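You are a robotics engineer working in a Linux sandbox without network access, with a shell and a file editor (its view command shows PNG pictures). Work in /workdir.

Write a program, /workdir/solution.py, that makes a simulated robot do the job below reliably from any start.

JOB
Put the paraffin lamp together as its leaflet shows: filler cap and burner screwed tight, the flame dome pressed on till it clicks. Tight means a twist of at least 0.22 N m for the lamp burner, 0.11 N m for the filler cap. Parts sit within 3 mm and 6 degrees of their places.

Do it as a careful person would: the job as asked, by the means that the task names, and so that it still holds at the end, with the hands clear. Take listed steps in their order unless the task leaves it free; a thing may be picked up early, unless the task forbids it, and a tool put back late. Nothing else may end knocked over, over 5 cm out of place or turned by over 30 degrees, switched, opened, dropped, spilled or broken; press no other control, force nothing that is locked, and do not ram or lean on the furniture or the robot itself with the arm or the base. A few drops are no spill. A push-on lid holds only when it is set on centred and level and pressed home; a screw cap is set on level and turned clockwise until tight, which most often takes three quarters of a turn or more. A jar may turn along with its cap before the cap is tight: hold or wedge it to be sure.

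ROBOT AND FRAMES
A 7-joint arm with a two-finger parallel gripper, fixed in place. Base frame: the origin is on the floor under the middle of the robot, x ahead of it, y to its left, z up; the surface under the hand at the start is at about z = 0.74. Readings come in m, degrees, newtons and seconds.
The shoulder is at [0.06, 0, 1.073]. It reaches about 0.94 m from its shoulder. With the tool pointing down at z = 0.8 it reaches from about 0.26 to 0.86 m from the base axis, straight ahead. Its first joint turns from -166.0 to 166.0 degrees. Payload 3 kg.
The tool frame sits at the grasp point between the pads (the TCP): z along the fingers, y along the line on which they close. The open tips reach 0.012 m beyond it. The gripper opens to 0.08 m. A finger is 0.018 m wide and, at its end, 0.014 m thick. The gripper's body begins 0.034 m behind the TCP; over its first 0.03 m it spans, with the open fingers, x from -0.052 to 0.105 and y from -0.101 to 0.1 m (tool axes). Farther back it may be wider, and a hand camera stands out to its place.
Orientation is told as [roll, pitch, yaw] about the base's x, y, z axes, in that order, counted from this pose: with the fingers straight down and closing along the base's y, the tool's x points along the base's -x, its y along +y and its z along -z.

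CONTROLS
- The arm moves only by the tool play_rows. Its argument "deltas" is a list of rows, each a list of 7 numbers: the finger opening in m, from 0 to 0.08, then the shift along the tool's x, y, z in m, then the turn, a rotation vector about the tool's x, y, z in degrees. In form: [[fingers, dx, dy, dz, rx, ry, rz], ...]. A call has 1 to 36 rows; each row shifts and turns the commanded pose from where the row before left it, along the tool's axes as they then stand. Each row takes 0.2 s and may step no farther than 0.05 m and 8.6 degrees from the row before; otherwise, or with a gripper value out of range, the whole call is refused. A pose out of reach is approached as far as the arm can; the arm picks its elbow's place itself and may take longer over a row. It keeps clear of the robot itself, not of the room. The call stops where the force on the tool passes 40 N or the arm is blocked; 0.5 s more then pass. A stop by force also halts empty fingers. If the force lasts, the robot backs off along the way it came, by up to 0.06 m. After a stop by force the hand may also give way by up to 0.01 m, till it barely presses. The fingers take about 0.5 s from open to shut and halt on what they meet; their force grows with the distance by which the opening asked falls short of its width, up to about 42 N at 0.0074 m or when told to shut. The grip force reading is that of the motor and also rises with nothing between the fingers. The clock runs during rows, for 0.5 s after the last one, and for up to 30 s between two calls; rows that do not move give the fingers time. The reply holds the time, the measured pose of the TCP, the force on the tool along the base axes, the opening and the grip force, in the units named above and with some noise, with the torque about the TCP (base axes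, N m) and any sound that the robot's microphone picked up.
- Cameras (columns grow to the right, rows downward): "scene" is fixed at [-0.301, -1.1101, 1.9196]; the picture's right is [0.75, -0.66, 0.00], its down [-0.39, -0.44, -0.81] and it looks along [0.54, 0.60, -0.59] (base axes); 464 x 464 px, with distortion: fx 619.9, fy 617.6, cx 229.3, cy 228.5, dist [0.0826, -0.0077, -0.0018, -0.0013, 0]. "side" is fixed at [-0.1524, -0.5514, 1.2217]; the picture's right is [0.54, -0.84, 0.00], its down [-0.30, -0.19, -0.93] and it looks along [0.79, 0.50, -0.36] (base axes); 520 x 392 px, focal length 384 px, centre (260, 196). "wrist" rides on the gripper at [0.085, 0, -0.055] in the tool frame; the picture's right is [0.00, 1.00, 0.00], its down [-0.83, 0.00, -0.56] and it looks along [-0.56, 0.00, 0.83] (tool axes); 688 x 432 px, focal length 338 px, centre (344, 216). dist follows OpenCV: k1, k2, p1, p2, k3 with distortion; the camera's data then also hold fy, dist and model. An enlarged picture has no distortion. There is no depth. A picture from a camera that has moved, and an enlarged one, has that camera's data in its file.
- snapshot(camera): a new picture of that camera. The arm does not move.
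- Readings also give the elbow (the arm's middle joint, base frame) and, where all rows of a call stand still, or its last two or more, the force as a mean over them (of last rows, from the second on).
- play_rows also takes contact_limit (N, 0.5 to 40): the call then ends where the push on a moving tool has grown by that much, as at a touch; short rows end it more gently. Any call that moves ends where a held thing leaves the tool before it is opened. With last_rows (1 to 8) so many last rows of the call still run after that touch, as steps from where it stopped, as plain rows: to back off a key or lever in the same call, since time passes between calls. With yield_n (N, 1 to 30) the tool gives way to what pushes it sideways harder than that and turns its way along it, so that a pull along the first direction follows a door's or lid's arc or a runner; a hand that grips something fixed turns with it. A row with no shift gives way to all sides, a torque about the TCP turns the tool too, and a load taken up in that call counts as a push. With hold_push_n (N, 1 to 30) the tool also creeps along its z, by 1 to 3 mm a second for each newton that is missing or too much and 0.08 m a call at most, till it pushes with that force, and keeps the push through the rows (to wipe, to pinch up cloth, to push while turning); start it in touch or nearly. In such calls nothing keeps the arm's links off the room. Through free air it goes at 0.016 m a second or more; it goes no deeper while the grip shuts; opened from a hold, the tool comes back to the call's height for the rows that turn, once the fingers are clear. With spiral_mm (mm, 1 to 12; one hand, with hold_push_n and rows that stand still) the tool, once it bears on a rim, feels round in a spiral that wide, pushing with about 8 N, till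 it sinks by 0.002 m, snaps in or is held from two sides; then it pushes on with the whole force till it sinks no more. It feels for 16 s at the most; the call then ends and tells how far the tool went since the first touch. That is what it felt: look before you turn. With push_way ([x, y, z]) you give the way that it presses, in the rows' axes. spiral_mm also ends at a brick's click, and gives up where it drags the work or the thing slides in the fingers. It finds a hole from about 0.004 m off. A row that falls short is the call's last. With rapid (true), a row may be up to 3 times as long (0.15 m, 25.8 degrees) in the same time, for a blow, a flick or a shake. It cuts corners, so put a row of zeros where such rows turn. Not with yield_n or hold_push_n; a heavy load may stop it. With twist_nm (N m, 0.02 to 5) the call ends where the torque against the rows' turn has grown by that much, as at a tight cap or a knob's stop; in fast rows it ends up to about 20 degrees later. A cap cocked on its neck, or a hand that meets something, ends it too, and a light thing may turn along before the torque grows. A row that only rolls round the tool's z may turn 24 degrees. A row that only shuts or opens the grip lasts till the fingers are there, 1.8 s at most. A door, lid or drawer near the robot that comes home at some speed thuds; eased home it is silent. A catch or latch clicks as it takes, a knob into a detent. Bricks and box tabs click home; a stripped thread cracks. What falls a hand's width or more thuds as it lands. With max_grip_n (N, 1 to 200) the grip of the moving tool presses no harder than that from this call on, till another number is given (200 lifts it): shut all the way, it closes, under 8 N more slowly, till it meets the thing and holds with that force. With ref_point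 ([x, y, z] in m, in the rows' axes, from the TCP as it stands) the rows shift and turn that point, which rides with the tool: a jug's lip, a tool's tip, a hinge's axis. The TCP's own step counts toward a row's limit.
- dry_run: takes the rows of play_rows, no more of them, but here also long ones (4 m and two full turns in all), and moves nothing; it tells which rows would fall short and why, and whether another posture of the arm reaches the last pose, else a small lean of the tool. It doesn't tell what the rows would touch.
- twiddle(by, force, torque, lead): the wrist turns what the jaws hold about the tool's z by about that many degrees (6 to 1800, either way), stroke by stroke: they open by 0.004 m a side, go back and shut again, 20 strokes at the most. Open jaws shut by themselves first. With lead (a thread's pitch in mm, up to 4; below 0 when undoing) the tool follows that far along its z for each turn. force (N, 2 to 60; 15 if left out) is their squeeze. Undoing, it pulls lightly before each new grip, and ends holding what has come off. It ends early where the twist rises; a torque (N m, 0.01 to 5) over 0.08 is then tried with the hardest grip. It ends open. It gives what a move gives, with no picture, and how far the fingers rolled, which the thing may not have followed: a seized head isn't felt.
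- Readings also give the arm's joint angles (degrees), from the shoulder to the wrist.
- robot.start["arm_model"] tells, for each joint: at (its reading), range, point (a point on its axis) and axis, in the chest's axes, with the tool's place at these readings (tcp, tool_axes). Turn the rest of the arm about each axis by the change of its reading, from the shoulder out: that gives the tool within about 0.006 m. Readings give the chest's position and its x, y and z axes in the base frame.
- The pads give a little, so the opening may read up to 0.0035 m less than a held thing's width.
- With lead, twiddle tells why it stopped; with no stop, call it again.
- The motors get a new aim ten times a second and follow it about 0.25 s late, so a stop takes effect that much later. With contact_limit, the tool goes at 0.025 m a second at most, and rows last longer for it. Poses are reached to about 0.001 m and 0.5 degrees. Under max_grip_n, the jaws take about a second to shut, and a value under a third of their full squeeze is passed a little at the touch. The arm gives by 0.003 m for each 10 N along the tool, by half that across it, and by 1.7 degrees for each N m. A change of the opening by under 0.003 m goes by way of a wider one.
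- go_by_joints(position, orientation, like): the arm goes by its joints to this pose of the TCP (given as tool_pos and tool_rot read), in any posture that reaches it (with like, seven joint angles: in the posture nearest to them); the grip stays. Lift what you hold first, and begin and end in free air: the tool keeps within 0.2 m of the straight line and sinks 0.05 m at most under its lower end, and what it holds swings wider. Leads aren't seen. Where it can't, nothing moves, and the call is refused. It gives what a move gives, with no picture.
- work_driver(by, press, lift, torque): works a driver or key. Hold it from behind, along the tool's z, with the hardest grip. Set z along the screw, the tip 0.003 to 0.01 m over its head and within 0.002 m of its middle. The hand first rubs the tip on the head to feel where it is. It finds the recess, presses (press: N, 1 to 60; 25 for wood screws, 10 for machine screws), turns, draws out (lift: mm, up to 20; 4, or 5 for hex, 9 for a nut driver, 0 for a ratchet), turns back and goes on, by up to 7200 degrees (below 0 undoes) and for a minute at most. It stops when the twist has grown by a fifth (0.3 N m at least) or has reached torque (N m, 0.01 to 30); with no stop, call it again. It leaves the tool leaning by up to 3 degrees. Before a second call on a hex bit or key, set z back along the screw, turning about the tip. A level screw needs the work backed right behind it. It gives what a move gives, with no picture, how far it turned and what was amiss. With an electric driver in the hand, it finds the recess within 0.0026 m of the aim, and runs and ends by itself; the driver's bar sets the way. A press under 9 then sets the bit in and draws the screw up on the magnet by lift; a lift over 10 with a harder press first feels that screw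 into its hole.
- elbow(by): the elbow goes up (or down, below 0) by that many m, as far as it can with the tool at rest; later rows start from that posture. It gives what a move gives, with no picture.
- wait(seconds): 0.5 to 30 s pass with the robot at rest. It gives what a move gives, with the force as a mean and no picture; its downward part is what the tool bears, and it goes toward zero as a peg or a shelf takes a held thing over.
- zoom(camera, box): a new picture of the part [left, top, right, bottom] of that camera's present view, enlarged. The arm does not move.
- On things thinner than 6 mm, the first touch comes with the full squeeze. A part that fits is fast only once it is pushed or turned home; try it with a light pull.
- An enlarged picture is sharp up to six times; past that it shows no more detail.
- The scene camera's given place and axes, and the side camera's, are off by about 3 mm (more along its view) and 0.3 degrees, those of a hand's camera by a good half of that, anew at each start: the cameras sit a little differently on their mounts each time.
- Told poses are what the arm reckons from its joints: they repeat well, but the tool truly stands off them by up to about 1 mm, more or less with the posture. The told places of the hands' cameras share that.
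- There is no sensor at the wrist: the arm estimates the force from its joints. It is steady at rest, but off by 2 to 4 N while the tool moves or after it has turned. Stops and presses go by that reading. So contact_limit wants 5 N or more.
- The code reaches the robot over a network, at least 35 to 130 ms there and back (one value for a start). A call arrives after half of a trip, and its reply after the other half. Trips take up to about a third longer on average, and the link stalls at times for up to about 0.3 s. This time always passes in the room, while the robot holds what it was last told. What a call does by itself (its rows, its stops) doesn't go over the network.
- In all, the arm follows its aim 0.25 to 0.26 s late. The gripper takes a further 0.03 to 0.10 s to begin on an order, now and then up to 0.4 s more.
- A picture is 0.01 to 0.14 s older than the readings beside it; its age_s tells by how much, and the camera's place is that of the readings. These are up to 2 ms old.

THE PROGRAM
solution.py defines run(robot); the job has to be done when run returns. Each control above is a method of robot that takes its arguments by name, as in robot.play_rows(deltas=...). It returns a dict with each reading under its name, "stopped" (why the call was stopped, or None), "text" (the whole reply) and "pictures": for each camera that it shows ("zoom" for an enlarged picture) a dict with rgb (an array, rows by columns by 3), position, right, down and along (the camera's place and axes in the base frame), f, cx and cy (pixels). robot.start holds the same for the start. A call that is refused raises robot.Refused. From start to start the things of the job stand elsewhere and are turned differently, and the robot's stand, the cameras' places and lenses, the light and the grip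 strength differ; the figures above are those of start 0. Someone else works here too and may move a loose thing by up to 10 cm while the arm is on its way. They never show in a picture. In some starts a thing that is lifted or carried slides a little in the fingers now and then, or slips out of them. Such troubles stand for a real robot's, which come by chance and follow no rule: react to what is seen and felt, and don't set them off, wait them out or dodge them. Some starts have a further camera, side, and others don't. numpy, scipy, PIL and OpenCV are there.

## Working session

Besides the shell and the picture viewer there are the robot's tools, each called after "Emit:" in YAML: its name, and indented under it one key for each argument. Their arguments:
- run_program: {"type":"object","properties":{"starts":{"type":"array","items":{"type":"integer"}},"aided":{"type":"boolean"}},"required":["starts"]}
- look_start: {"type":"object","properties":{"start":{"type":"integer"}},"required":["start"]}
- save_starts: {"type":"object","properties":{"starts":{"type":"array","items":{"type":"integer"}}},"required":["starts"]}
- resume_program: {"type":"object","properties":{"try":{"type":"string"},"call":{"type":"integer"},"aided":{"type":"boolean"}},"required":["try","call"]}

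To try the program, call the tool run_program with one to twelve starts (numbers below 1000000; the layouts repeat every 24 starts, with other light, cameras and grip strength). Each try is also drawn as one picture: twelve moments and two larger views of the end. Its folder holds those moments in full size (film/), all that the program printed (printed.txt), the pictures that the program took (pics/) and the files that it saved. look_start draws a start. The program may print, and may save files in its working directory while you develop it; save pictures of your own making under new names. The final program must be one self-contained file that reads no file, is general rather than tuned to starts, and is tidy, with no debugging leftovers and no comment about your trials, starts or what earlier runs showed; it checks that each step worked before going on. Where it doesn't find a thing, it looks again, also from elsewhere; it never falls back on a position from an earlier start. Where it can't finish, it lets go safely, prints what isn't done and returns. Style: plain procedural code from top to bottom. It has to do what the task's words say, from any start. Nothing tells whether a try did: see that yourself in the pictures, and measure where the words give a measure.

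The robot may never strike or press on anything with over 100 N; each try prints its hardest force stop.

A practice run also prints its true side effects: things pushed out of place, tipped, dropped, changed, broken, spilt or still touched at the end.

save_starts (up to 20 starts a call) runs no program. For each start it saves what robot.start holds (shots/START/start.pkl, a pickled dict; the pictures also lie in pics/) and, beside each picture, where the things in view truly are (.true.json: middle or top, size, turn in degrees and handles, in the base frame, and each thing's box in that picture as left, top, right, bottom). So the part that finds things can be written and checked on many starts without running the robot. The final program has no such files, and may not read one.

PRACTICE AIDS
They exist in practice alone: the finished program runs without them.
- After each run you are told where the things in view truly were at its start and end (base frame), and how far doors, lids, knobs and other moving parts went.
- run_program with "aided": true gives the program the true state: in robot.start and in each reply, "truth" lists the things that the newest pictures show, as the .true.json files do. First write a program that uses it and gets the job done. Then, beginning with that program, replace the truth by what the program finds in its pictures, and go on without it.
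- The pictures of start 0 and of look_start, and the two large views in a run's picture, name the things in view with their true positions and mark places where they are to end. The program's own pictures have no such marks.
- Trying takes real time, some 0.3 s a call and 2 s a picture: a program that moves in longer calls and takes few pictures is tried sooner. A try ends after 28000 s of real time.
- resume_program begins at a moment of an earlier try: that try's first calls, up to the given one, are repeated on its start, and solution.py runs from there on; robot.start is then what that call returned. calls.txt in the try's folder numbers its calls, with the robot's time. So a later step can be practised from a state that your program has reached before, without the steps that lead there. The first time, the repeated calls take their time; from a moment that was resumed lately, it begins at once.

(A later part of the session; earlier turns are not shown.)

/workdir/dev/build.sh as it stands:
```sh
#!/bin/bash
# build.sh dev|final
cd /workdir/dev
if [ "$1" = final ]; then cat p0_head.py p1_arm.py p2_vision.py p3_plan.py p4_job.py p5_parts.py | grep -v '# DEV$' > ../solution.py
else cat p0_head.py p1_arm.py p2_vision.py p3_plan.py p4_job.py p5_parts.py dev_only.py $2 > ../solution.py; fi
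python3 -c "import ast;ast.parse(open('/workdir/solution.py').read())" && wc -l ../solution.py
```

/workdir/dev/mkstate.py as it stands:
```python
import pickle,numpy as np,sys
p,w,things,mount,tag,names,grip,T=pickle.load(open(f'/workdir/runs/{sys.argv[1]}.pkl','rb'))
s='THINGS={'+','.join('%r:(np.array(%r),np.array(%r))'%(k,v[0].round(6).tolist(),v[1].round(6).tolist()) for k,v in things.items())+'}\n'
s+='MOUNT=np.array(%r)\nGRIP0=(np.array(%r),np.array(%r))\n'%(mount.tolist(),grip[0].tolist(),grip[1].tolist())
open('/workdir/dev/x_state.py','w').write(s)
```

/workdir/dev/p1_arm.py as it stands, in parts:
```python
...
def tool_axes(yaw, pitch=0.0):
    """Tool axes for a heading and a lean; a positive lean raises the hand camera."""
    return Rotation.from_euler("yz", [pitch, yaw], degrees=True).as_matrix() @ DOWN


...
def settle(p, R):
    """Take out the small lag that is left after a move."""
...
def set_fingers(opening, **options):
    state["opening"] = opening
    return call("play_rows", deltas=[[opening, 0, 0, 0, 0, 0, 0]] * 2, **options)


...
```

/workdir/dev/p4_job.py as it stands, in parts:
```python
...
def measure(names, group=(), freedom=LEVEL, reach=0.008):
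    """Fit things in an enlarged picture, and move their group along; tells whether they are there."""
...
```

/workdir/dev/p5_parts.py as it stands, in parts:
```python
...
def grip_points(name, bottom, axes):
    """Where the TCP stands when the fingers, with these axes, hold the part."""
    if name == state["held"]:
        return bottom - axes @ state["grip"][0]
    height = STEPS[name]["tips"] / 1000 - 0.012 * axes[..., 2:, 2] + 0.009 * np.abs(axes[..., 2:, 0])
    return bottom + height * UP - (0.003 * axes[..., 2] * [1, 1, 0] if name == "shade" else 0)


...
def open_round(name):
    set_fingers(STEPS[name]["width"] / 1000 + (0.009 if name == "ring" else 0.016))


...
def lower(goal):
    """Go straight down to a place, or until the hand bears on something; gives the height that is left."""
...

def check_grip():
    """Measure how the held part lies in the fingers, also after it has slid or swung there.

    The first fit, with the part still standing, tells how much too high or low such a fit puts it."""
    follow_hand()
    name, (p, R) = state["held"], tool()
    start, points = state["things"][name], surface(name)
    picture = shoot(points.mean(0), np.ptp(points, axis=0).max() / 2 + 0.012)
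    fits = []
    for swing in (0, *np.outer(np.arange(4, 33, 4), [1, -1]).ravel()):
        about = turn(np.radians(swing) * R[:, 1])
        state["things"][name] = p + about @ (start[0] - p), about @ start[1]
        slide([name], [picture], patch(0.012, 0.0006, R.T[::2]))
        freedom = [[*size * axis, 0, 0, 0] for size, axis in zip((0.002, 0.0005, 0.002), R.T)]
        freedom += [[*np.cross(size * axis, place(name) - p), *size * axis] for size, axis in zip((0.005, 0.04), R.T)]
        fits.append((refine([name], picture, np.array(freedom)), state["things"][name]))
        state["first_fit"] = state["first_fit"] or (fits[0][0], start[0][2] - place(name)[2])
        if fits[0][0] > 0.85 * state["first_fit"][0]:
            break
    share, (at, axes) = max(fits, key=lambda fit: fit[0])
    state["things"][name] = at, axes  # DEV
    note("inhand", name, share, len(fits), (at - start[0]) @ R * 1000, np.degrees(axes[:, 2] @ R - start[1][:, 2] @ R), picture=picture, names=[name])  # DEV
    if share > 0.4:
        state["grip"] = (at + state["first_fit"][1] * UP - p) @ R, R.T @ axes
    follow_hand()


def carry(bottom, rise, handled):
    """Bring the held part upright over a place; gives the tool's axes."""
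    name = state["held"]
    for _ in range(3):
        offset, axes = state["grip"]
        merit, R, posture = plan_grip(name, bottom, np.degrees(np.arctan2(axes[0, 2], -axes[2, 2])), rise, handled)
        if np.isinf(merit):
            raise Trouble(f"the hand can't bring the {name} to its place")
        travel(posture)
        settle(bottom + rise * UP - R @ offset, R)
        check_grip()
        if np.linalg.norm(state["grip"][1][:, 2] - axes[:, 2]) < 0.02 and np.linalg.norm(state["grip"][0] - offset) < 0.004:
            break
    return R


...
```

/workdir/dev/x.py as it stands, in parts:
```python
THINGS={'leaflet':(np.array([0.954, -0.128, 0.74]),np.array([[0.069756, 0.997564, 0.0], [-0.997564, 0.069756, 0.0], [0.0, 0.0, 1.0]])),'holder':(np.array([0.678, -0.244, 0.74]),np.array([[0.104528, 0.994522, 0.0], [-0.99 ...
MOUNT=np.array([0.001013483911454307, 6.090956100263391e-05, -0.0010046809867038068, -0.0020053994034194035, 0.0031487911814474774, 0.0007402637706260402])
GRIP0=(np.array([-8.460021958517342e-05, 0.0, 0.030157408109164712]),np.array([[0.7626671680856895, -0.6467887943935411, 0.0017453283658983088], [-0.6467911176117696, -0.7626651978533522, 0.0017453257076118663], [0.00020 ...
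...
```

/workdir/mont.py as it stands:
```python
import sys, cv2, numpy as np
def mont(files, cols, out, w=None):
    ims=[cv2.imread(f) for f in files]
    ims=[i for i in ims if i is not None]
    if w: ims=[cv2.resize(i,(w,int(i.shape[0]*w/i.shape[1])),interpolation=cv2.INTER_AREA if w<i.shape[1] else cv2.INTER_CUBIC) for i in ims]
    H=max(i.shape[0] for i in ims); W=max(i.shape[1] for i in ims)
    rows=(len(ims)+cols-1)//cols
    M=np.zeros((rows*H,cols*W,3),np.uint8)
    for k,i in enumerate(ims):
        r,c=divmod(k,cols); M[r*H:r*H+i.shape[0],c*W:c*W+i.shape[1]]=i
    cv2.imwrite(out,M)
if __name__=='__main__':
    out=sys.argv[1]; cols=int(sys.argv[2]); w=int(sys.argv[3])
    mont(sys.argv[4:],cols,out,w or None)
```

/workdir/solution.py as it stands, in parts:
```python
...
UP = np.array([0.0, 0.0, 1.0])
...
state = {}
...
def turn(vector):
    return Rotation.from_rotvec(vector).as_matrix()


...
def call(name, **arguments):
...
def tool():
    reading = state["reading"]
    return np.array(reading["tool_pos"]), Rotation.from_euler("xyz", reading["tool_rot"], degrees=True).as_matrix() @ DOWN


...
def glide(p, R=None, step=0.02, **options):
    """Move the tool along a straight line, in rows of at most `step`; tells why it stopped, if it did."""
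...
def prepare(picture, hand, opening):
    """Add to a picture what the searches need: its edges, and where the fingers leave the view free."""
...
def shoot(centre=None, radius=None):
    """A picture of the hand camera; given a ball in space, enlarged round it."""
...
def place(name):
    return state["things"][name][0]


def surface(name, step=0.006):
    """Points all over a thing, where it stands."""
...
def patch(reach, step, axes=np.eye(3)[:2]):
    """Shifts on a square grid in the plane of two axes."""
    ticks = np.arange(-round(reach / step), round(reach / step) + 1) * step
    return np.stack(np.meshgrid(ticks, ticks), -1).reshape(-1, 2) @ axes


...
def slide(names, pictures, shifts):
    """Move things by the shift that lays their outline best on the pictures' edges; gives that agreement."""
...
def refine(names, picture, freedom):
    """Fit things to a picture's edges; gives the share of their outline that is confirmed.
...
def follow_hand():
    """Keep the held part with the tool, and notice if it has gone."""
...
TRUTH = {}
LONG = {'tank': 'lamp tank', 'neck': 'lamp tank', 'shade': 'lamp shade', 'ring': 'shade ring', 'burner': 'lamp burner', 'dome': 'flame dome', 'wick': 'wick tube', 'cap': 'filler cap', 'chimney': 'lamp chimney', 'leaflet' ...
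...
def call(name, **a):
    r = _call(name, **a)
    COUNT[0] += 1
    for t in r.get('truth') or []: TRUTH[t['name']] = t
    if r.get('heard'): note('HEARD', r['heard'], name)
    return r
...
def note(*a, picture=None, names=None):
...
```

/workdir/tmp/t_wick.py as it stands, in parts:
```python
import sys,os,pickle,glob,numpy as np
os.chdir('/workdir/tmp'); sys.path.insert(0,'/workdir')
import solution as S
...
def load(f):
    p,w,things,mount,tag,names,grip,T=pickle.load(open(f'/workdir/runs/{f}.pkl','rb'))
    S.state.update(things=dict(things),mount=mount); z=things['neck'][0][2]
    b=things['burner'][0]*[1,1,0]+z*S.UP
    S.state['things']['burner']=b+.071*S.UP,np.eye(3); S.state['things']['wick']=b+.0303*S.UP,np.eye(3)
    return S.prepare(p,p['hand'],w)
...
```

```bash
cd /workdir; cp solution.py tmp/sol_027.py; cat > dev/x_lib.py <<'E'

def init(robot, lamp=(), held=None, opening=0.0):
    start = robot.start
    model = {key: np.array(value, float) for key, value in start["arm_model"].items()}
    chest = np.array(start["chest position"])
    state.update(robot=robot, reading=start, model=model, chest=chest, shoulder=chest + model["point"][0], opening=opening,
                 table=THINGS['neck'][0][2], mount=MOUNT, things=dict(THINGS), lamp=["tank", "neck", "spout", *lamp], held=held, sounds="", grip=GRIP0,
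                 reach=np.zeros(2), bounds=np.full(2, np.inf), calibrated=True, aside=[], first_fit=None)
    state["first view"] = call('snapshot',camera='wrist')["pictures"]["wrist"], tool()
    state["reach"] = np.max([place(name)[:2] for name in state["things"]], axis=0); state["bounds"] = state["reach"] + 0.16
def show(tag=''):
    r = state['reading']; print(tag, r['clock'], np.round(np.array(r['tool_pos']) * 1000, 1), r['width'], r['finger_force'], r['force'], r['wrist_torque'], r.get('heard') or '', r['stopped'] or '')
E
python3 dev/mkstate.py 027_start6/fit40; cat > dev/x1.py <<'E'
def run(robot):
    init(robot, ["cap","wick","burner","dome","ring","chimney"], "shade")
    show('start')
    for k in range(10):
        glide(tool()[0] + (0.002 if k < 4 else 0.008) * UP, step=0.002); show(k)
        if k in (3, 6, 9):
            call('snapshot', camera='wrist'); print(TRUTH.get('lamp shade'))
        if state['reading']['width'] < 0.04: break
    print(state['reading']['text'])
E
cat dev/x_state.py dev/x_lib.py dev/x1.py > dev/x.py; dev/build.sh dev x.py
cat > tmp/t_inhand.py <<'E'
import sys,os,pickle,glob,time,numpy as np
os.chdir('/workdir/tmp'); sys.path.insert(0,'/workdir/tmp')
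import sol_027 as S
np.set_printoptions(suppress=True,precision=2)
from sol_027 import *
def freedom(name,p,R):
    f=[[*size*axis,0,0,0] for size,axis in zip((0.002,0.0005,0.002),R.T)]
    f+=[[*np.cross(size*axis,place(name)-p),*size*axis] for size,axis in zip((0.005,0.04),R.T)]
    return np.array(f)
rng=np.random.default_rng(0)
for f in sorted(glob.glob('/workdir/runs/027_start*/fit*.pkl')):
    pic,w,things,mount,tag,names,grip,T=pickle.load(open(f,'rb'))
    if tag!='inhand': continue
    name=names[0]; state.update(things=dict(things),mount=mount); pic=prepare(pic,pic['hand'],w); p,R=pic['hand']
    start=p+R@grip[0],R@grip[1]
    out='%s %-8s'%(f[-14:-4],name)
    for step in (0.0006,0.0003,0.0002):
        res=[]
        for k in range(4):
            d=R@(rng.uniform(-1,1,3)*[.005,0,.005]*(k>0))
            state['things'][name]=start[0]+d,start[1]
            t=time.time(); a=slide([name],[pic],patch(0.012,step,R.T[::2])); s=refine([name],pic,freedom(name,p,R)); t=time.time()-t
            res.append(s)
        out+=' | %.2f '%a+' '.join('%.2f'%s for s in res)+' t%.1f'%t
    print(out,flush=True)
E
(python3 tmp/t_inhand.py > tmp/t_inhand.out 2>&1 &)
```

```text
1298 ../solution.py
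```

Emit:
resume_program:
  try: "027_start6"
  call: 454
  aided: true

```text
start 6: the program ran to its end; ended at 637 s after 14 calls; force stops 0; side effects: pl shade is still touched; picture: runs/028_start6/film.png
truly, at the start (base frame, m): lamp tank middle [0.622, -0.017, 0.78], turned -141.0 degrees; wick tube middle [0.766, -0.348, 0.78], turned 71.0 degrees; shade ring middle [0.579, 0.233, 0.746], turned -174.0 degrees; lamp chimney middle [0.885, 0.025, 0.807], turned -153.0 degrees; lamp shade middle [0.768, 0.207, 0.782], turned -19.0 degrees; filler cap middle [0.587, -0.175, 0.749], turned 106.0 degrees; lamp burner middle [0.683, -0.353, 0.799], turned -89.0 degrees; flame dome middle [0.915, -0.061, 0.757], turned 153.0 degrees
truly, at the end (base frame, m): lamp tank middle [0.621, -0.018, 0.78], turned -142.0 degrees; wick tube middle [0.622, -0.018, 0.809], turned 90.0 degrees; shade ring middle [0.622, -0.017, 0.833], turned 156.0 degrees; lamp chimney middle [0.622, -0.017, 0.894], turned -156.0 degrees; lamp shade middle [0.768, 0.206, 0.823], turned -20.0 degrees; filler cap middle [0.578, -0.051, 0.816], turned 115.0 degrees; lamp burner middle [0.621, -0.018, 0.826], turned -78.0 degrees; flame dome middle [0.621, -0.018, 0.844], turned 143.0 degrees
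start 622.9 [764.8 208.  821.5] 0.05 22.9 [-1.0, -0.7, -1.4] [-0.09, -0.34, 0.02]  
0 623.9 [764.4 207.7 823.5] 0.05 23.2 [-0.9, -0.6, -2.9] [0.0, -0.38, 0.03]  
1 624.9 [764.9 207.8 825.8] 0.05 24.1 [-0.4, -0.6, -3.0] [0.18, -0.28, 0.0]  
2 625.8 [764.8 207.6 827.8] 0.05 22.9 [-1.2, -0.8, -3.1] [0.15, -0.31, 0.06]  
3 626.8 [764.6 207.4 830.6] 0.05 23.5 [0.2, -0.6, -2.2] [0.12, -0.24, -0.05]  
{'name': 'lamp shade', 'centre': [0.768, 0.206, 0.791], 'size': [0.106, 0.106, 0.084], 'yaw': -19.0, 'tilt': 0, 'foot_top_z': [0.749, 0.833]}
4 628.9 [764.8 207.3 838.1] 0.0495 23.0 [0.2, 0.6, -2.4] [-0.01, -0.22, -0.01]  
5 630.4 [765.2 207.3 845.9] 0.0495 23.5 [0.2, -2.3, -3.4] [0.03, -0.24, 0.25]  
6 632.0 [765.5 207.3 853.3] 0.0495 23.7 [-0.4, -4.0, -1.7] [0.26, -0.12, 0.48]  
{'name': 'lamp shade', 'centre': [0.768, 0.206, 0.799], 'size': [0.106, 0.106, 0.084], 'yaw': -20.0, 'tilt': 0, 'foot_top_z': [0.757, 0.841]}
7 633.6 [765.2 207.4 862. ] 0.0495 23.8 [1.5, -3.0, -0.7] [0.17, 0.09, 0.27]  
8 635.1 [765.7 207.4 868.9] 0.0495 23.1 [1.1, -2.6, -1.5] [0.05, -0.16, 0.1]  
9 636.7 [765.6 207.2 876.8] 0.0495 23.1 [1.1, -3.3, -1.4] [0.09, 0.0, 0.22]  
{'name': 'lamp shade', 'centre': [0.768, 0.206, 0.823], 'size': [0.106, 0.106, 0.084], 'yaw': -20.0, 'tilt': 0, 'foot_top_z': [0.78, 0.865]}
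clock: 636.7
tool_pos: [0.7656, 0.2072, 0.8768]
tool_rot: [0.1, 62.2, 160.2]
force: [1.1, -3.3, -1.4]
wrist_torque: [0.09, 0.0, 0.22]
width: 0.0495
finger_force: 23.1
joint angles: [32.9, 40.3, -15.0, 99.4, -104.8, 31.0, -41.6]
elbow: [0.2942, 0.1261, 1.262]
joints allow a turn about the tool's z of: [160.0, -170.0]
chest position: [0.0001, 0.0, 1.0729]
chest axes: [[1.0, 0.0, 0.0], [0.0, 1.0, 0.0], [0.0, 0.0, 1.0]]
```

```bash
cd /workdir; cat tmp/t_inhand.out; cat > dev/x1.py <<'E'
def run(robot):
    init(robot, ["cap","wick","burner","dome","ring","chimney"], "shade")
    p0, R0 = tool()
    for attempt in range(3):
        show('start')
        for k in range(9):
            glide(tool()[0] + 0.005 * UP, step=0.005); call('snapshot', camera='wrist'); t = TRUTH.get('lamp shade')
            print(k, state['reading']['clock'], 'tcp %.1f' % (1000 * (tool()[0][2] - p0[2])), 'shade', t['foot_top_z'], t['tilt'], state['reading']['width'], state['reading']['finger_force'])
            if state['reading']['width'] < 0.04: break
        if state['reading']['width'] > 0.04: lower(p0 - 0.001 * UP)
        open_round('shade'); glide(p0, R0); settle(p0, R0); set_fingers(0.0)
E
cat dev/x_state.py dev/x_lib.py dev/x1.py > dev/x.py; dev/build.sh dev x.py
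```

```text
art4/fit02 cap      | 0.34 0.93 0.93 0.93 0.93 t0.1 | 0.31 0.93 0.93 0.93 0.93 t0.2 | 0.33 0.93 0.93 0.93 0.93 t0.4
art4/fit03 cap      | 0.30 0.92 0.92 0.91 0.92 t0.1 | 0.30 0.92 0.92 0.92 0.92 t0.1 | 0.28 0.92 0.92 0.92 0.92 t0.3
art4/fit07 chimney  | 0.50 0.78 0.77 0.77 0.78 t0.0 | 0.51 0.78 0.77 0.78 0.78 t0.1 | 0.51 0.78 0.78 0.78 0.78 t0.3
art4/fit08 chimney  | 0.49 0.76 0.76 0.76 0.76 t0.1 | 0.50 0.76 0.76 0.76 0.76 t0.1 | 0.50 0.76 0.76 0.76 0.76 t0.2
art4/fit12 wick     | 0.62 0.69 0.69 0.69 0.69 t0.1 | 0.62 0.69 0.69 0.69 0.68 t0.2 | 0.59 0.68 0.69 0.69 0.70 t0.4
art4/fit13 wick     | 0.63 0.69 0.69 0.69 0.69 t0.1 | 0.61 0.69 0.69 0.69 0.69 t0.1 | 0.64 0.69 0.69 0.69 0.68 t0.5
art4/fit17 burner   | 0.45 0.80 0.81 0.80 0.79 t0.2 | 0.44 0.80 0.81 0.81 0.80 t0.6 | 0.46 0.80 0.81 0.80 0.80 t1.2
art4/fit18 burner   | 0.64 0.86 0.87 0.86 0.86 t0.2 | 0.65 0.86 0.86 0.86 0.86 t0.6 | 0.66 0.86 0.86 0.86 0.86 t1.4
art4/fit25 dome     | 0.40 0.93 0.93 0.93 0.93 t0.1 | 0.36 0.93 0.93 0.93 0.93 t0.2 | 0.36 0.93 0.93 0.93 0.93 t0.4
art4/fit26 dome     | 0.82 0.92 0.91 0.92 0.91 t0.1 | 0.82 0.91 0.91 0.91 0.91 t0.3 | 0.84 0.91 0.91 0.91 0.91 t0.3
art4/fit30 ring     | 0.65 0.73 0.73 0.73 0.74 t0.2 | 0.67 0.73 0.73 0.73 0.73 t0.5 | 0.66 0.74 0.73 0.73 0.73 t1.3
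art4/fit31 ring     | 0.64 0.75 0.75 0.75 0.74 t0.2 | 0.71 0.74 0.75 0.75 0.75 t0.6 | 0.71 0.75 0.75 0.75 0.75 t1.2
art4/fit35 chimney  | 0.38 0.72 0.72 0.72 0.72 t0.0 | 0.39 0.72 0.71 0.72 0.72 t0.1 | 0.38 0.73 0.72 0.72 0.72 t0.2
art4/fit36 chimney  | 0.54 0.78 0.78 0.78 0.78 t0.0 | 0.56 0.78 0.78 0.78 0.78 t0.1 | 0.56 0.78 0.78 0.78 0.78 t0.2
art4/fit40 shade    | 0.40 0.42 0.59 0.42 0.86 t0.1 | 0.47 0.42 0.95 0.95 0.50 t0.2 | 0.43 0.41 0.54 0.42 0.42 t0.5
art4/fit41 shade    | 0.55 0.95 0.66 0.95 0.95 t0.1 | 0.60 0.95 0.95 0.95 0.95 t0.3 | 0.61 0.95 0.95 0.95 0.95 t0.5
art4/fit42 shade    | 0.30 0.38 0.38 0.40 0.37 t0.1 | 0.39 0.38 0.33 0.33 0.41 t0.2 | 0.40 0.36 0.33 0.41 0.40 t0.5
art6/fit02 cap      | 0.48 0.92 0.92 0.92 0.92 t0.1 | 0.48 0.92 0.92 0.92 0.92 t0.2 | 0.51 0.92 0.92 0.92 0.92 t0.3
art6/fit03 cap      | 0.62 0.90 0.90 0.90 0.90 t0.1 | 0.63 0.90 0.90 0.90 0.90 t0.2 | 0.63 0.90 0.90 0.90 0.90 t0.3
art6/fit09 wick     | 0.58 0.73 0.74 0.72 0.73 t0.1 | 0.56 0.73 0.73 0.73 0.74 t0.2 | 0.60 0.73 0.73 0.73 0.73 t0.4
art6/fit10 wick     | 0.58 0.64 0.64 0.64 0.57 t0.1 | 0.59 0.64 0.64 0.51 0.64 t0.2 | 0.63 0.64 0.55 0.64 0.64 t0.6
art6/fit14 burner   | 0.42 0.84 0.84 0.83 0.84 t0.2 | 0.45 0.83 0.83 0.84 0.83 t0.9 | 0.45 0.83 0.83 0.84 0.83 t1.1
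art6/fit15 burner   | 0.60 0.82 0.82 0.82 0.82 t0.2 | 0.60 0.82 0.82 0.82 0.83 t0.6 | 0.60 0.82 0.82 0.82 0.83 t1.5
art6/fit22 chimney  | 0.63 0.77 0.77 0.78 0.78 t0.1 | 0.65 0.77 0.78 0.78 0.77 t0.1 | 0.64 0.77 0.77 0.77 0.77 t0.2
art6/fit23 chimney  | 0.52 0.70 0.70 0.70 0.71 t0.1 | 0.55 0.70 0.70 0.70 0.71 t0.1 | 0.56 0.69 0.72 0.69 0.70 t0.5
art6/fit25 dome     | 0.42 0.86 0.86 0.86 0.86 t0.1 | 0.44 0.86 0.86 0.86 0.86 t0.3 | 0.44 0.86 0.86 0.86 0.86 t0.6
art6/fit26 dome     | 0.70 0.86 0.86 0.86 0.86 t0.1 | 0.70 0.86 0.86 0.86 0.86 t0.3 | 0.71 0.86 0.86 0.87 0.86 t0.7
art6/fit30 ring     | 0.71 0.76 0.76 0.76 0.76 t0.3 | 0.73 0.76 0.76 0.76 0.76 t1.2 | 0.72 0.76 0.76 0.76 0.76 t2.2
art6/fit31 ring     | 0.74 0.77 0.77 0.77 0.77 t0.3 | 0.72 0.77 0.78 0.77 0.77 t0.9 | 0.76 0.77 0.78 0.77 0.78 t1.8
art6/fit35 chimney  | 0.51 0.76 0.76 0.76 0.76 t0.1 | 0.52 0.76 0.75 0.76 0.76 t0.1 | 0.52 0.76 0.75 0.75 0.76 t0.3
art6/fit36 chimney  | 0.63 0.82 0.83 0.83 0.82 t0.1 | 0.64 0.83 0.82 0.82 0.82 t0.1 | 0.64 0.82 0.82 0.82 0.82 t0.2
art6/fit40 shade    | 0.83 0.93 0.93 0.93 0.93 t0.1 | 0.79 0.93 0.93 0.93 0.93 t0.3 | 0.85 0.93 0.93 0.93 0.93 t0.5
1300 ../solution.py
```

Emit:
resume_program:
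  try: "027_start6"
  call: 454
  aided: true

```text
start 6: the program ran to its end; ended at 671 s after 63 calls; force stops 0; side effects: pl shade is still touched; picture: runs/029_start6/film.png
truly, at the start (base frame, m): lamp tank middle [0.622, -0.017, 0.78], turned -141.0 degrees; wick tube middle [0.766, -0.348, 0.78], turned 71.0 degrees; shade ring middle [0.579, 0.233, 0.746], turned -174.0 degrees; lamp chimney middle [0.885, 0.025, 0.807], turned -153.0 degrees; lamp shade middle [0.768, 0.207, 0.782], turned -19.0 degrees; filler cap middle [0.587, -0.175, 0.749], turned 106.0 degrees; lamp burner middle [0.683, -0.353, 0.799], turned -89.0 degrees; flame dome middle [0.915, -0.061, 0.757], turned 153.0 degrees
truly, at the end (base frame, m): lamp tank middle [0.621, -0.018, 0.78], turned -142.0 degrees; shade ring middle [0.622, -0.017, 0.833], turned 156.0 degrees; lamp chimney middle [0.622, -0.017, 0.894], turned -156.0 degrees; lamp shade middle [0.766, 0.208, 0.782], turned -20.0 degrees; filler cap middle [0.578, -0.051, 0.816], turned 115.0 degrees; lamp burner middle [0.621, -0.018, 0.826], turned -78.0 degrees; flame dome middle [0.621, -0.018, 0.844], turned 143.0 degrees
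start 622.9 [764.8 208.  821.6] 0.05 22.9 [-1.0, -0.7, -1.4] [-0.09, -0.34, 0.02]  
0 623.9 tcp 5.2 shade [0.745, 0.829] 0 0.05 23.7
1 624.9 tcp 9.9 shade [0.75, 0.834] 0 0.05 24.1
2 626.5 tcp 15.9 shade [0.74, 0.824] 0 0.023 0.0
start 633.9 [764.8 207.7 821.8] 0.05 23.3 [0.9, -3.0, 0.6] [0.04, -0.04, 0.22]  
0 634.9 tcp 4.4 shade [0.744, 0.828] 0 0.05 23.8
1 635.9 tcp 10.0 shade [0.75, 0.834] 0 0.05 23.3
2 636.9 tcp 14.6 shade [0.755, 0.839] 0 0.05 23.1
3 637.9 tcp 20.3 shade [0.76, 0.844] 0 0.05 23.2
4 638.9 tcp 24.9 shade [0.765, 0.849] 0 0.05 23.6
5 639.9 tcp 29.9 shade [0.77, 0.854] 0 0.05 23.2
6 640.9 tcp 35.1 shade [0.775, 0.859] 0 0.05 23.9
7 641.9 tcp 39.8 shade [0.78, 0.864] 0 0.05 22.9
8 642.9 tcp 45.2 shade [0.785, 0.869] 0 0.05 23.7
start 655.1 [764.4 208.3 821.9] 0.05 23.4 [-1.6, 0.2, 1.1] [0.2, 0.03, -0.03]  
0 656.1 tcp 4.2 shade [0.744, 0.828] 0 0.05 23.6
1 657.1 tcp 9.7 shade [0.75, 0.834] 0 0.05 23.8
2 658.1 tcp 15.0 shade [0.755, 0.839] 0 0.05 23.2
3 659.1 tcp 20.2 shade [0.76, 0.844] 0 0.05 22.9
4 660.1 tcp 24.7 shade [0.764, 0.848] 0 0.05 22.8
5 661.1 tcp 29.8 shade [0.77, 0.854] 0 0.05 23.6
6 662.2 tcp 35.7 shade [0.74, 0.824] 0 0.0437 0.0
7 663.4 tcp 37.9 shade [0.74, 0.824] 0 0.0112 0.0
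```

```bash
cd /workdir; cat > dev/x1.py <<'E'
def run(robot):
    init(robot, ["cap","wick","burner","dome","ring","chimney"], "shade")
    p0, R0 = tool(); yaw = state['reading']['tool_rot'][2]
    state['held'] = None; state['things']['shade'] = place('shade') * [1,1,0] + state['table'] * UP, np.eye(3)
    for attempt, (lean, fwd, low) in enumerate([(62, .006, .002), (72, .006, .002), (62, 0, 0)] * 3):
        open_round('shade'); R = tool_axes(yaw, lean)
        glide(tool()[0] * [1,1,0] + (p0[2] + .02) * UP, R); ok = measure(['shade'])
        p = grip_points('shade', place('shade'), R) + fwd * R[:, 2] * [1,1,0] - low * UP
        glide(p + .01 * UP, R); settle(p + .01 * UP, R); glide(p, R, step=.003); settle(p, R); set_fingers(0.0)
        show('grip %s %s %s ok=%s' % (lean, fwd, low, ok)); out = []
        for d in ([0,0,.02], [0,.02,0], [0,-.02,.005], [.02,0,0], [-.02,0,-.005]):
            glide(tool()[0] + d, step=0.005); call('snapshot', camera='wrist'); t = TRUTH.get('lamp shade')
            out.append('%.0f/%s' % (1000 * (t['foot_top_z'][0] - .74 - tool()[0][2] + p[2]), t['tilt']))
            if state['reading']['width'] < 0.045: out.append('OUT %s' % state['reading']['stopped']); break
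        print('    ', out)
        if state['reading']['width'] > 0.045: lower(tool()[0] * [1,1,0] + (p[2] - 0.001) * UP)
E
cat dev/x_state.py dev/x_lib.py dev/x1.py > dev/x.py; dev/build.sh dev x.py
```

```text
1305 ../solution.py
```

Emit:
resume_program:
  try: "027_start6"
  call: 454
  aided: true

```text
start 6: the program ran to its end; ended at 824 s after 215 calls; force stops 0; side effects: pl shade is still touched; picture: runs/030_start6/film.png
truly, at the start (base frame, m): lamp tank middle [0.622, -0.017, 0.78], turned -141.0 degrees; wick tube middle [0.766, -0.348, 0.78], turned 71.0 degrees; shade ring middle [0.579, 0.233, 0.746], turned -174.0 degrees; lamp chimney middle [0.885, 0.025, 0.807], turned -153.0 degrees; lamp shade middle [0.768, 0.207, 0.782], turned -19.0 degrees; filler cap middle [0.587, -0.175, 0.749], turned 106.0 degrees; lamp burner middle [0.683, -0.353, 0.799], turned -89.0 degrees; flame dome middle [0.915, -0.061, 0.757], turned 153.0 degrees
truly, at the end (base frame, m): lamp tank middle [0.621, -0.018, 0.78], turned -142.0 degrees; shade ring middle [0.622, -0.017, 0.833], turned 156.0 degrees; lamp chimney middle [0.622, -0.017, 0.894], turned -156.0 degrees; lamp shade middle [0.762, 0.206, 0.782], turned -20.0 degrees; filler cap middle [0.578, -0.051, 0.816], turned 115.0 degrees; lamp burner middle [0.621, -0.018, 0.826], turned -78.0 degrees; flame dome middle [0.621, -0.018, 0.844], turned 143.0 degrees
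grip 62 0.006 0.002 ok=True 635.6 [769.3 205.9 820.2] 0.05 22.9 [2.2, -3.0, 0.3] [-0.01, -0.22, 0.15]  
     ['-1/1', '-1/0', '-1/1', '-1/0', '-1/0']
grip 72 0.006 0.002 ok=True 659.0 [768.  206.1 819.1] 0.05 23.0 [-3.1, 0.1, 0.6] [0.0, 0.19, -0.13]  
     ['-0/0', '-1/0', '-0/0', '-1/0', '-1/0']
grip 62 0 0 ok=True 682.4 [764.9 206.4 821.8] 0.05 23.3 [2.0, 0.1, 0.4] [-0.11, 0.16, 0.14]  
     ['0/0', '-0/0', '-0/0', '-0/0', '-1/0']
grip 62 0.006 0.002 ok=True 705.8 [768.9 204.2 820.6] 0.05 23.2 [-2.0, -1.5, 3.7] [0.3, -0.18, 0.26]  
     ['-0/0', '-1/0', '-1/0', '-1/0', '-1/0']
grip 72 0.006 0.002 ok=True 729.1 [768.7 203.3 818.9] 0.05 23.5 [-0.2, 0.3, -0.5] [0.05, -0.29, -0.13]  
     ['-1/0', '-20/0', 'OUT None']
grip 62 0 0 ok=False 744.8 [763.3 206.5 822.1] 0.05 23.8 [0.0, -0.2, -0.2] [0.1, -0.04, 0.01]  
     ['0/0', '-0/0', '0/0', '-0/0', '0/0']
grip 62 0.006 0.002 ok=True 768.5 [763.7 205.8 820.2] 0.05 23.8 [0.0, -0.9, 0.3] [-0.08, 0.23, 0.06]  
     ['-0/0', '-1/0', '0/0', '0/0', '-0/0']
grip 72 0.006 0.002 ok=True 792.0 [763.1 206.1 819.2] 0.05 23.1 [-1.7, 0.8, 2.9] [-0.23, -0.15, 0.03]  
     ['-1/0', '-0/0', '-1/0', '-1/0', '-1/0']
grip 62 0 0 ok=True 813.2 [758.8 206.9 821.9] 0.05 23.2 [-0.3, 1.3, -0.7] [-0.11, 0.11, 0.14]  
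     ['0/0', '-0/0', '0/0', '0/0', '0/0']
```

```bash
cd /workdir
python3 - <<'E'
import re
s=open('dev/p5_parts.py').read()
a=s.index('def check_grip():'); b=s.index('def carry(')
s=s[:a]+'''def check_grip():
    """Measure how the held part lies in the fingers, also after it has slid or swung there.

    The first fit, with the part still standing, tells how clearly it shows and how far too low a fit puts it."""
    follow_hand()
    name, (p, R) = state["held"], tool()
    start, points = state["things"][name], surface(name)
    picture = shoot(points.mean(0), np.ptp(points, axis=0).max() / 2 + 0.012)
    guesses = [(drop, 0, patch(0.002, 0.0003)) for drop in np.arange(0, 0.025, 0.002)]
    guesses += [(0.006, swing, patch(0.012, 0.0005, R.T[::2])) for swing in sorted(range(-32, 33, 4), key=abs)]
    fits = []
    for drop, swing, shifts in guesses:
        about = turn(np.radians(swing) * R[:, 1])
        state["things"][name] = p + about @ (start[0] - p) - drop * UP, about @ start[1]
        slide([name], [picture], shifts)
        freedom = [[*size * axis, 0, 0, 0] for size, axis in zip((0.002, 0.0005, 0.002), R.T)]
        freedom += [[*np.cross(size * axis, place(name) - p), *size * axis] for size, axis in zip((0.005, 0.04), R.T)]
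        fits.append((refine([name], picture, np.array(freedom)) - 0.05 * bool(fits), state["things"][name]))
        state["first_fit"] = state["first_fit"] or (fits[0][0], np.clip(start[0][2] - place(name)[2], -0.0015, 0.0015))
        if fits[0][0] > 0.85 * state["first_fit"][0]:
            break
    share, (at, axes) = max(fits, key=lambda fit: fit[0])
    state["things"][name] = at, axes  # DEV
    note("inhand", name, share, len(fits), (at - start[0]) @ R * 1000, np.degrees(axes[:, 2] @ R - start[1][:, 2] @ R), picture=picture, names=[name])  # DEV
    if share > 0.5:
        state["grip"] = (at + state["first_fit"][1] * UP - p) @ R, R.T @ axes
    follow_hand()


'''+s[b:]
open('dev/p5_parts.py','w').write(s)
E
dev/build.sh dev; cat > tmp/t_inhand.py <<'E'
import sys,os,pickle,glob,time,numpy as np
os.chdir('/workdir/tmp'); sys.path.insert(0,'/workdir')
import solution as S
np.set_printoptions(suppress=True,precision=2)
rng=np.random.default_rng(0)
S.follow_hand=lambda:S.state['things'].__setitem__(S.state['held'],(S.tool()[0]+S.tool()[1]@S.state['grip'][0],S.tool()[1]@S.state['grip'][1]))
log=[]; S.note=lambda *a,**k:log.append(a)
last=None
for f in sorted(glob.glob('/workdir/runs/%s/fit*.pkl'%sys.argv[1])):
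    pic,w,things,mount,tag,names,grip,T=pickle.load(open(f,'rb'))
    if tag!='inhand' or (len(sys.argv)>2 and names[0]!=sys.argv[2]): continue
    name=names[0]; S.state.update(things=dict(things),mount=mount,held=name); pic=S.prepare(pic,pic['hand'],w); p,R=pic['hand']
    S.tool=lambda:(p,R); S.shoot=lambda *a:pic
    if last!=name: S.state.update(first_fit=None,grip=grip)
    last=name; t=time.time(); S.check_grip(); g=S.state['grip']; a=log[-1]
    out='%s %-8s %.2f n%d %s t%.1f'%(f[-14:-4],name,a[2],a[3],a[4],time.time()-t)
    for d in (.005,.013):
        S.state['grip']=g[0]+R.T@(d*S.UP),g[1]; t=time.time(); S.check_grip(); a=log[-1]
        out+=' | %.2f n%d %s t%.1f'%(a[2],a[3],R@(S.state['grip'][0]-g[0])*1000,time.time()-t)
    S.state['grip']=g
    print(out,flush=True)
E
python3 tmp/t_inhand.py '027_start*'
```

```text
1276 ../solution.py
art4/fit02 cap      0.93 n1 [ 0.5  -0.67 -0.69] t0.0 | 0.92 n1 [ 0.08 -0.09  0.12] t0.0 | 0.88 n30 [-0.02  0.02 -0.06] t2.0
art4/fit03 cap      0.91 n1 [-0.59  0.96 -1.11] t0.0 | 0.87 n30 [-0.12  0.04  0.12] t1.7 | 0.87 n30 [ 0.12 -0.06 -0.11] t1.6
art4/fit07 chimney  0.77 n1 [ 0.58 -0.16 -0.66] t0.0 | 0.73 n30 [-0.01 -0.03  0.02] t1.3 | 0.73 n30 [-0.01 -0.03  0.02] t1.2
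art4/fit08 chimney  0.76 n1 [-0.22 -0.34 -0.73] t0.0 | 0.70 n30 [-0.01 -0.01  0.01] t1.3 | 0.71 n30 [-0.   -0.01  0.01] t1.0
art4/fit12 wick     0.69 n1 [ 0.53 -0.77 -0.3 ] t0.1 | 0.70 n1 [ 0.32 -0.15  0.07] t0.1 | 0.68 n30 [-1.45  1.13  2.53] t2.2
art4/fit13 wick     0.69 n1 [0.65 0.27 0.31] t0.0 | 0.64 n1 [ 0.09 -0.04  0.58] t0.0 | 0.65 n30 [-0.02  0.01 -0.11] t1.9
art4/fit17 burner   0.82 n1 [ 0.63 -0.71 -0.53] t0.1 | 0.76 n30 [ 0.02 -0.01  0.01] t5.3 | 0.77 n30 [ 0.01 -0.01  0.01] t4.7
art4/fit18 burner   0.86 n1 [-0.04  0.01 -0.76] t0.1 | 0.82 n30 [ 0.05 -0.04  0.04] t5.3 | 0.82 n30 [ 0.05 -0.04  0.04] t5.0
art4/fit25 dome     0.93 n1 [ 0.17 -0.86 -0.64] t0.0 | 0.88 n30 [0.04 0.01 0.01] t1.9 | 0.88 n30 [0.04 0.01 0.01] t1.9
art4/fit26 dome     0.92 n1 [ 0.2  -0.05 -0.42] t0.0 | 0.87 n30 [-0.   -0.01  0.01] t1.8 | 0.87 n30 [-0.   -0.01  0.01] t1.7
art4/fit30 ring     0.69 n1 [ 0.45 -0.36 -0.75] t0.1 | 0.69 n30 [-0.    0.04  0.15] t5.0 | 0.69 n30 [0.   0.04 0.16] t4.8
art4/fit31 ring     0.75 n1 [-0.4  -0.3  -0.38] t0.1 | 0.70 n30 [-0. -0.  0.] t4.9 | 0.70 n30 [-0. -0. -0.] t4.3
art4/fit35 chimney  0.72 n1 [ 0.45 -0.9  -0.46] t0.0 | 0.67 n30 [ 0.01 -0.02  0.03] t1.1 | 0.67 n30 [ 0.01 -0.02  0.03] t1.0
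art4/fit36 chimney  0.79 n1 [-0.29 -0.18 -0.67] t0.0 | 0.74 n30 [-0.   -0.02  0.02] t1.5 | 0.74 n30 [-0.   -0.02  0.02] t1.3
art4/fit40 shade    0.95 n1 [ 1.01  1.08 -1.04] t0.0 | 0.95 n1 [ 0.03 -0.02  0.02] t0.0 | 0.90 n30 [ 0.03 -0.02  0.02] t2.1
art4/fit41 shade    0.95 n1 [ 0.41 -0.41 -0.57] t0.0 | 0.94 n1 [-0.03  0.01  0.02] t0.0 | 0.90 n30 [-0.02  0.02 -0.01] t2.2
art4/fit42 shade    0.85 n1 [ 3.36 -1.38  3.34] t0.0 | 0.86 n1 [ 0.15 -0.03  0.02] t0.0 | 0.81 n30 [ 0.15 -0.03  0.02] t2.2
art6/fit02 cap      0.92 n1 [ 0.64  0.56 -0.71] t0.0 | 0.87 n30 [-0.03 -0.2   0.13] t1.7 | 0.87 n30 [-0.03 -0.2   0.13] t1.3
art6/fit03 cap      0.90 n1 [-0.18  0.16 -1.  ] t0.0 | 0.85 n30 [-0.02  0.12 -0.11] t1.5 | 0.85 n30 [-0.02  0.12 -0.11] t1.2
art6/fit09 wick     0.74 n1 [-0.12  0.37  0.26] t0.0 | 0.69 n30 [ 0.05 -0.04  0.03] t2.7 | 0.69 n30 [ 0.05 -0.04  0.03] t2.5
art6/fit10 wick     0.64 n1 [-0.57  0.05  0.04] t0.1 | 0.60 n30 [-0.04 -0.01  0.05] t2.3 | 0.61 n30 [-0.04 -0.01  0.07] t1.7
art6/fit14 burner   0.84 n1 [ 0.82  0.76 -0.51] t0.1 | 0.79 n30 [0.01 0.   0.01] t5.9 | 0.80 n30 [ 0.01 -0.    0.01] t5.4
art6/fit15 burner   0.85 n1 [-0.42 -0.55 -0.58] t0.1 | 0.79 n30 [ 0.02 -0.    0.01] t6.5 | 0.80 n30 [ 0.01 -0.    0.01] t4.4
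art6/fit22 chimney  0.78 n1 [ 0.24 -0.69 -0.48] t0.0 | 0.75 n30 [ 0.06 -0.29  0.08] t1.2 | 0.75 n30 [ 0.06 -0.29  0.08] t1.0
art6/fit23 chimney  0.72 n1 [ 0.33  0.69 -0.46] t0.0 | 0.71 n30 [-0.05 -0.34  0.1 ] t1.1 | 0.71 n30 [-0.05 -0.34  0.1 ] t1.0
art6/fit25 dome     0.86 n1 [ 0.66  0.39 -1.  ] t0.0 | 0.86 n1 [-0.01 -0.03  0.05] t0.0 | 0.81 n30 [-0.01 -0.05  0.03] t2.3
art6/fit26 dome     0.87 n1 [ 0.95  0.16 -1.06] t0.0 | 0.86 n1 [ 0.02 -0.07  0.09] t0.0 | 0.82 n30 [-0.03 -0.04  0.05] t2.3
art6/fit30 ring     0.77 n1 [ 0.6   0.39 -0.83] t0.1 | 0.71 n30 [ 0.   -0.    0.03] t5.6 | 0.71 n30 [-0.   -0.    0.03] t4.8
art6/fit31 ring     0.77 n1 [-0.15  0.07 -0.85] t0.1 | 0.72 n30 [-0.   -0.    0.01] t5.8 | 0.72 n30 [-0.   -0.    0.01] t5.4
art6/fit35 chimney  0.76 n1 [ 0.2  -0.21 -0.42] t0.0 | 0.70 n30 [ 0.03 -0.02  0.01] t1.4 | 0.70 n30 [ 0.03 -0.02  0.01] t1.5
art6/fit36 chimney  0.82 n1 [0.39 0.24 0.71] t0.0 | 0.77 n30 [-0.01  0.   -0.  ] t1.7 | 0.77 n30 [-0.01  0.   -0.  ] t1.5
art6/fit40 shade    0.93 n1 [ 0.88  0.2  -0.77] t0.1 | 0.88 n30 [-0.    0.01  0.01] t2.8 | 0.88 n30 [-0.    0.01  0.01] t2.2
```

```bash
cd /workdir; cat > tmp/t_in2.py <<'E'
import sys,os,pickle,glob,time,numpy as np
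os.chdir('/workdir/tmp'); sys.path.insert(0,'/workdir')
import solution as S
np.set_printoptions(suppress=True,precision=2)
S.follow_hand=lambda:S.state['things'].__setitem__(S.state['held'],(S.tool()[0]+S.tool()[1]@S.state['grip'][0],S.tool()[1]@S.state['grip'][1]))
S.state['reading']={'width':.05}
for k,f in enumerate(sys.argv[1:]):
    pic,w,things,mount,tag,names,grip,T=pickle.load(open('/workdir/runs/'+f+'.pkl','rb'))
    name=names[0]; S.state.update(things=dict(things),mount=mount,held=name); pic=S.prepare(pic,pic['hand'],w); p,R=pic['hand']
    S.tool=lambda:(p,R); S.shoot=lambda *a:pic
    if k==0: S.state.update(first_fit=None,grip=grip)
    S.check_grip(); at,ax=S.state['things'][name]; print(f,(at-p)*1000,np.degrees(ax[:2,2]),T[S.LONG[name]],p)
E
python3 tmp/t_in2.py 027_start4/fit40 027_start4/fit41 027_start4/fit42; cat tmp/log.txt; python3 mont.py tmp/m.png 2 688 tmp/fit02.jpg tmp/fit03.jpg
```

```text
027_start4/fit40 [  1.29   1.88 -81.94] [-0.06  0.  ] {'name': 'lamp shade', 'centre': [0.797, 0.061, 0.782], 'size': [0.106, 0.106, 0.084], 'yaw': 71.0, 'tilt': 0, 'foot_top_z': [0.74, 0.824]} [0.8  0.06 0.82]
027_start4/fit41 [  1.33   0.44 -82.69] [0.25 0.55] {'name': 'lamp shade', 'centre': [0.717, -0.301, 1.018], 'size': [0.106, 0.106, 0.084], 'yaw': 43.0, 'tilt': 1, 'foot_top_z': [0.975, 1.061]} [ 0.72 -0.3   1.06]
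027_start4/fit42 [ -0.7   -6.13 -82.66] [0.83 3.93] {'name': 'lamp shade', 'centre': [0.719, -0.301, 1.013], 'size': [0.106, 0.106, 0.084], 'yaw': -105.0, 'tilt': 4, 'foot_top_z': [0.967, 1.059]} [ 0.72 -0.3   1.05]
0 t0 inhand shade 0.95 1 [1 1.08 -1.04] [-0.005 -0.056 -0.008] fit01
0 t0 inhand shade 0.951 1 [0.413 -0.415 -0.569] [0.09 0.035 0.17] fit02
0 t0 inhand shade 0.855 1 [3.4 -1.4 3.3] [-2.1 0.2 -3.7] fit03
```

View /workdir/tmp/m.png

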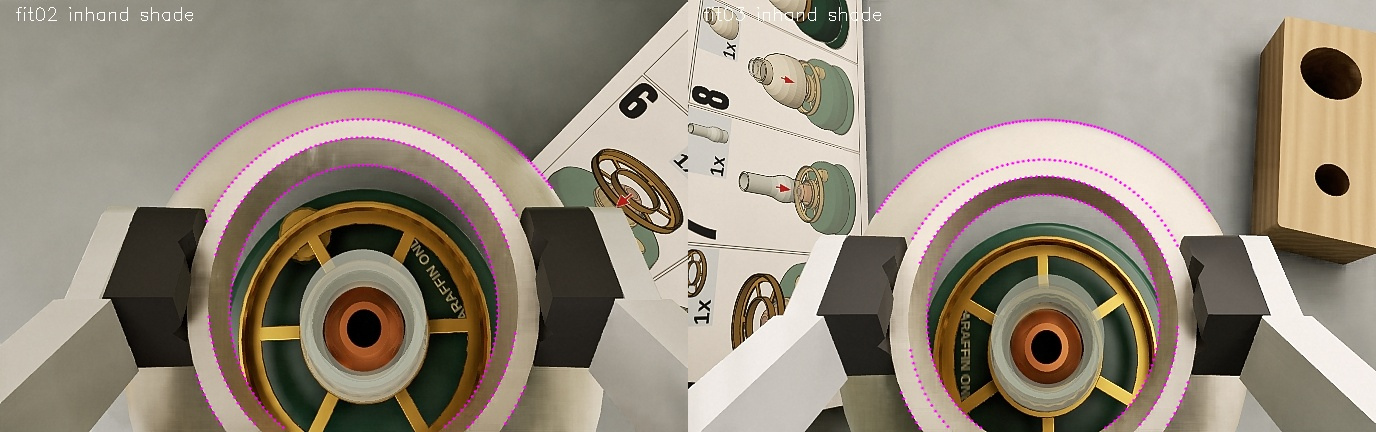

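```bash
cd /workdir; cat tmp/t_plan.py | head -40; ls runs/027_start6/pics | grep png | awk -F_ '$1>455' | tr '\n' ' ' | cut -c1-600; echo; ls runs/027_start4/pics | grep png | awk -F_ '$1>500' | tr '\n' ' '| cut -c1-600; cat runs/027_start6/pics/000_wrist.json
```

```text
import pickle,sys,time
def note(*a,**k): pass
src=''.join(open(f'/workdir/dev/{f}.py').read() for f in('p0_head','p1_arm','p2_vision','p3_plan','p4_job','p5_parts')); exec(src)
N={'tank':'lamp tank','shade':'lamp shade','ring':'shade ring','burner':'lamp burner','dome':'flame dome','wick':'wick tube','cap':'filler cap','chimney':'lamp chimney','holder':'wooden wick holder'}
LF={0:(.934,-.388,-104),1:(.994,-.352,-88),2:(.9,-.337,-91),3:(.902,-.456,-80),4:(.934,-.504,-90),5:(.953,-.129,-87),6:(1.062,-.18,-92),7:(.994,-.36,-88),8:(.764,-.346,-71),9:(1.038,-.364,-82),10:(.946,-.368,-90),11:(1.046,-.388,-94)}
def setup(s):
    st=pickle.load(open(f'/workdir/shots/{s}/start.pkl','rb')); T,_=pickle.load(open(f'/workdir/runs/011_start{s}/survey.pkl','rb'))
    m={k:np.array(v,float) for k,v in st['arm_model'].items()}; chest=np.array(st['chest position'])
    th={n:(np.array([*T[l]['centre'][:2],.74+(.044 if n=='burner' else 0)]),turn(np.radians(T[l]['yaw']*(n=='holder'))*UP)) for n,l in N.items()}
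    th['leaflet']=np.array([*LF[s][:2],.74]),turn(np.radians(LF[s][2])*UP); th['neck']=th['tank']
    th['spout']=th['tank'][0]+turn(np.radians(T['lamp tank']['yaw'])*UP)@[.055,0,0],np.eye(3)
    state.update(reading=st,model=m,chest=chest,shoulder=chest+m['point'][0],opening=.04,table=.74,things=th,lamp=['tank','neck','spout'],held=None,bounds=np.max([t[0][:2] for t in th.values()],0)+.16)
if __name__=='__main__':
  for s in map(int,sys.argv[1:]):
    setup(s); t0=time.time(); out=f'{s}: '
    for name,step in STEPS.items():
        state['opening']=step['width']/1000+.018
        ignore = [name, "holder"] if name == "burner" else [name]
        rise = PROFILES[name][:, 1].max() - step["tips"] / 1000 + 0.045
        out+='\n  '+name[:4]
        for lean in (62, 70) if name == "shade" else (0, 15, 25, 35, 45, 55, -15):
            a=plan_grip(name, place(name), lean, rise, ignore)[0]; b=plan_grip(name, seat(name, "rest"), lean, lift_over(name), state["lamp"] + [name])[0]
            out+=f' {lean}:{a:.1f}/{b:.1f}'
            if min(a,b)>1.25: break
        state['things'][name]=seat(name,'home'),np.eye(3); state['lamp'].append(name)
    print(out.replace('\n  ',' |'),round(time.time()-t0))
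459_zoom.png 460_zoom.png 477_zoom.png 486_zoom.png 498_zoom.png 505_wrist.png 507_wrist.png 509_wrist.png 511_wrist.png 514_wrist.png 518_wrist.png 520_wrist.png 522_wrist.png 526_wrist.png 528_wrist.png 530_wrist.png 532_wrist.png 537_wrist.png 539_wrist.png 542_wrist.png 544_wrist.png 546_wrist.png 548_wrist.png 550_wrist.png 554_wrist.png 557_wrist.png 559_wrist.png 565_wrist.png 567_wrist.png 569_wrist.png 571_wrist.png 573_wrist.png 577_wrist.png 580_wrist.png 582_wrist.png 586_wrist.png 588_wrist.png 590_wrist.png 592_wrist.png 596_wrist.png 598_wrist.png 602_wrist.png 604_wrist.png 606

505_zoom.png 515_zoom.png 516_zoom.png 552_wrist.png 554_wrist.png 556_wrist.png 560_wrist.png 562_wrist.png 565_wrist.png 567_wrist.png 570_wrist.png 574_wrist.png 576_wrist.png 579_wrist.png 581_wrist.png 583_wrist.png 586_wrist.png 588_wrist.png 592_wrist.png 595_wrist.png 597_wrist.png 601_wrist.png 603_wrist.png 605_wrist.png 609_wrist.png 611_wrist.png 614_wrist.png 617_wrist.png 619_wrist.png 623_wrist.png 625_wrist.png 628_wrist.png 630_wrist.png 632_wrist.png 634_wrist.png 636_wrist.png 647_wrist.png 649_wrist.png 651_wrist.png 655_wrist.png 658_wrist.png 660_wrist.png 662_wrist.png 6
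{"position": [0.3494, 0.2147, 1.1294], "right": [0.0012, 1.0, -0.0009], "down": [0.8257, -0.0004, 0.5641], "along": [0.5641, -0.0015, -0.8257], "f": 337.7, "cx": 344.0, "cy": 216.0, "age_s": 0.035}
```

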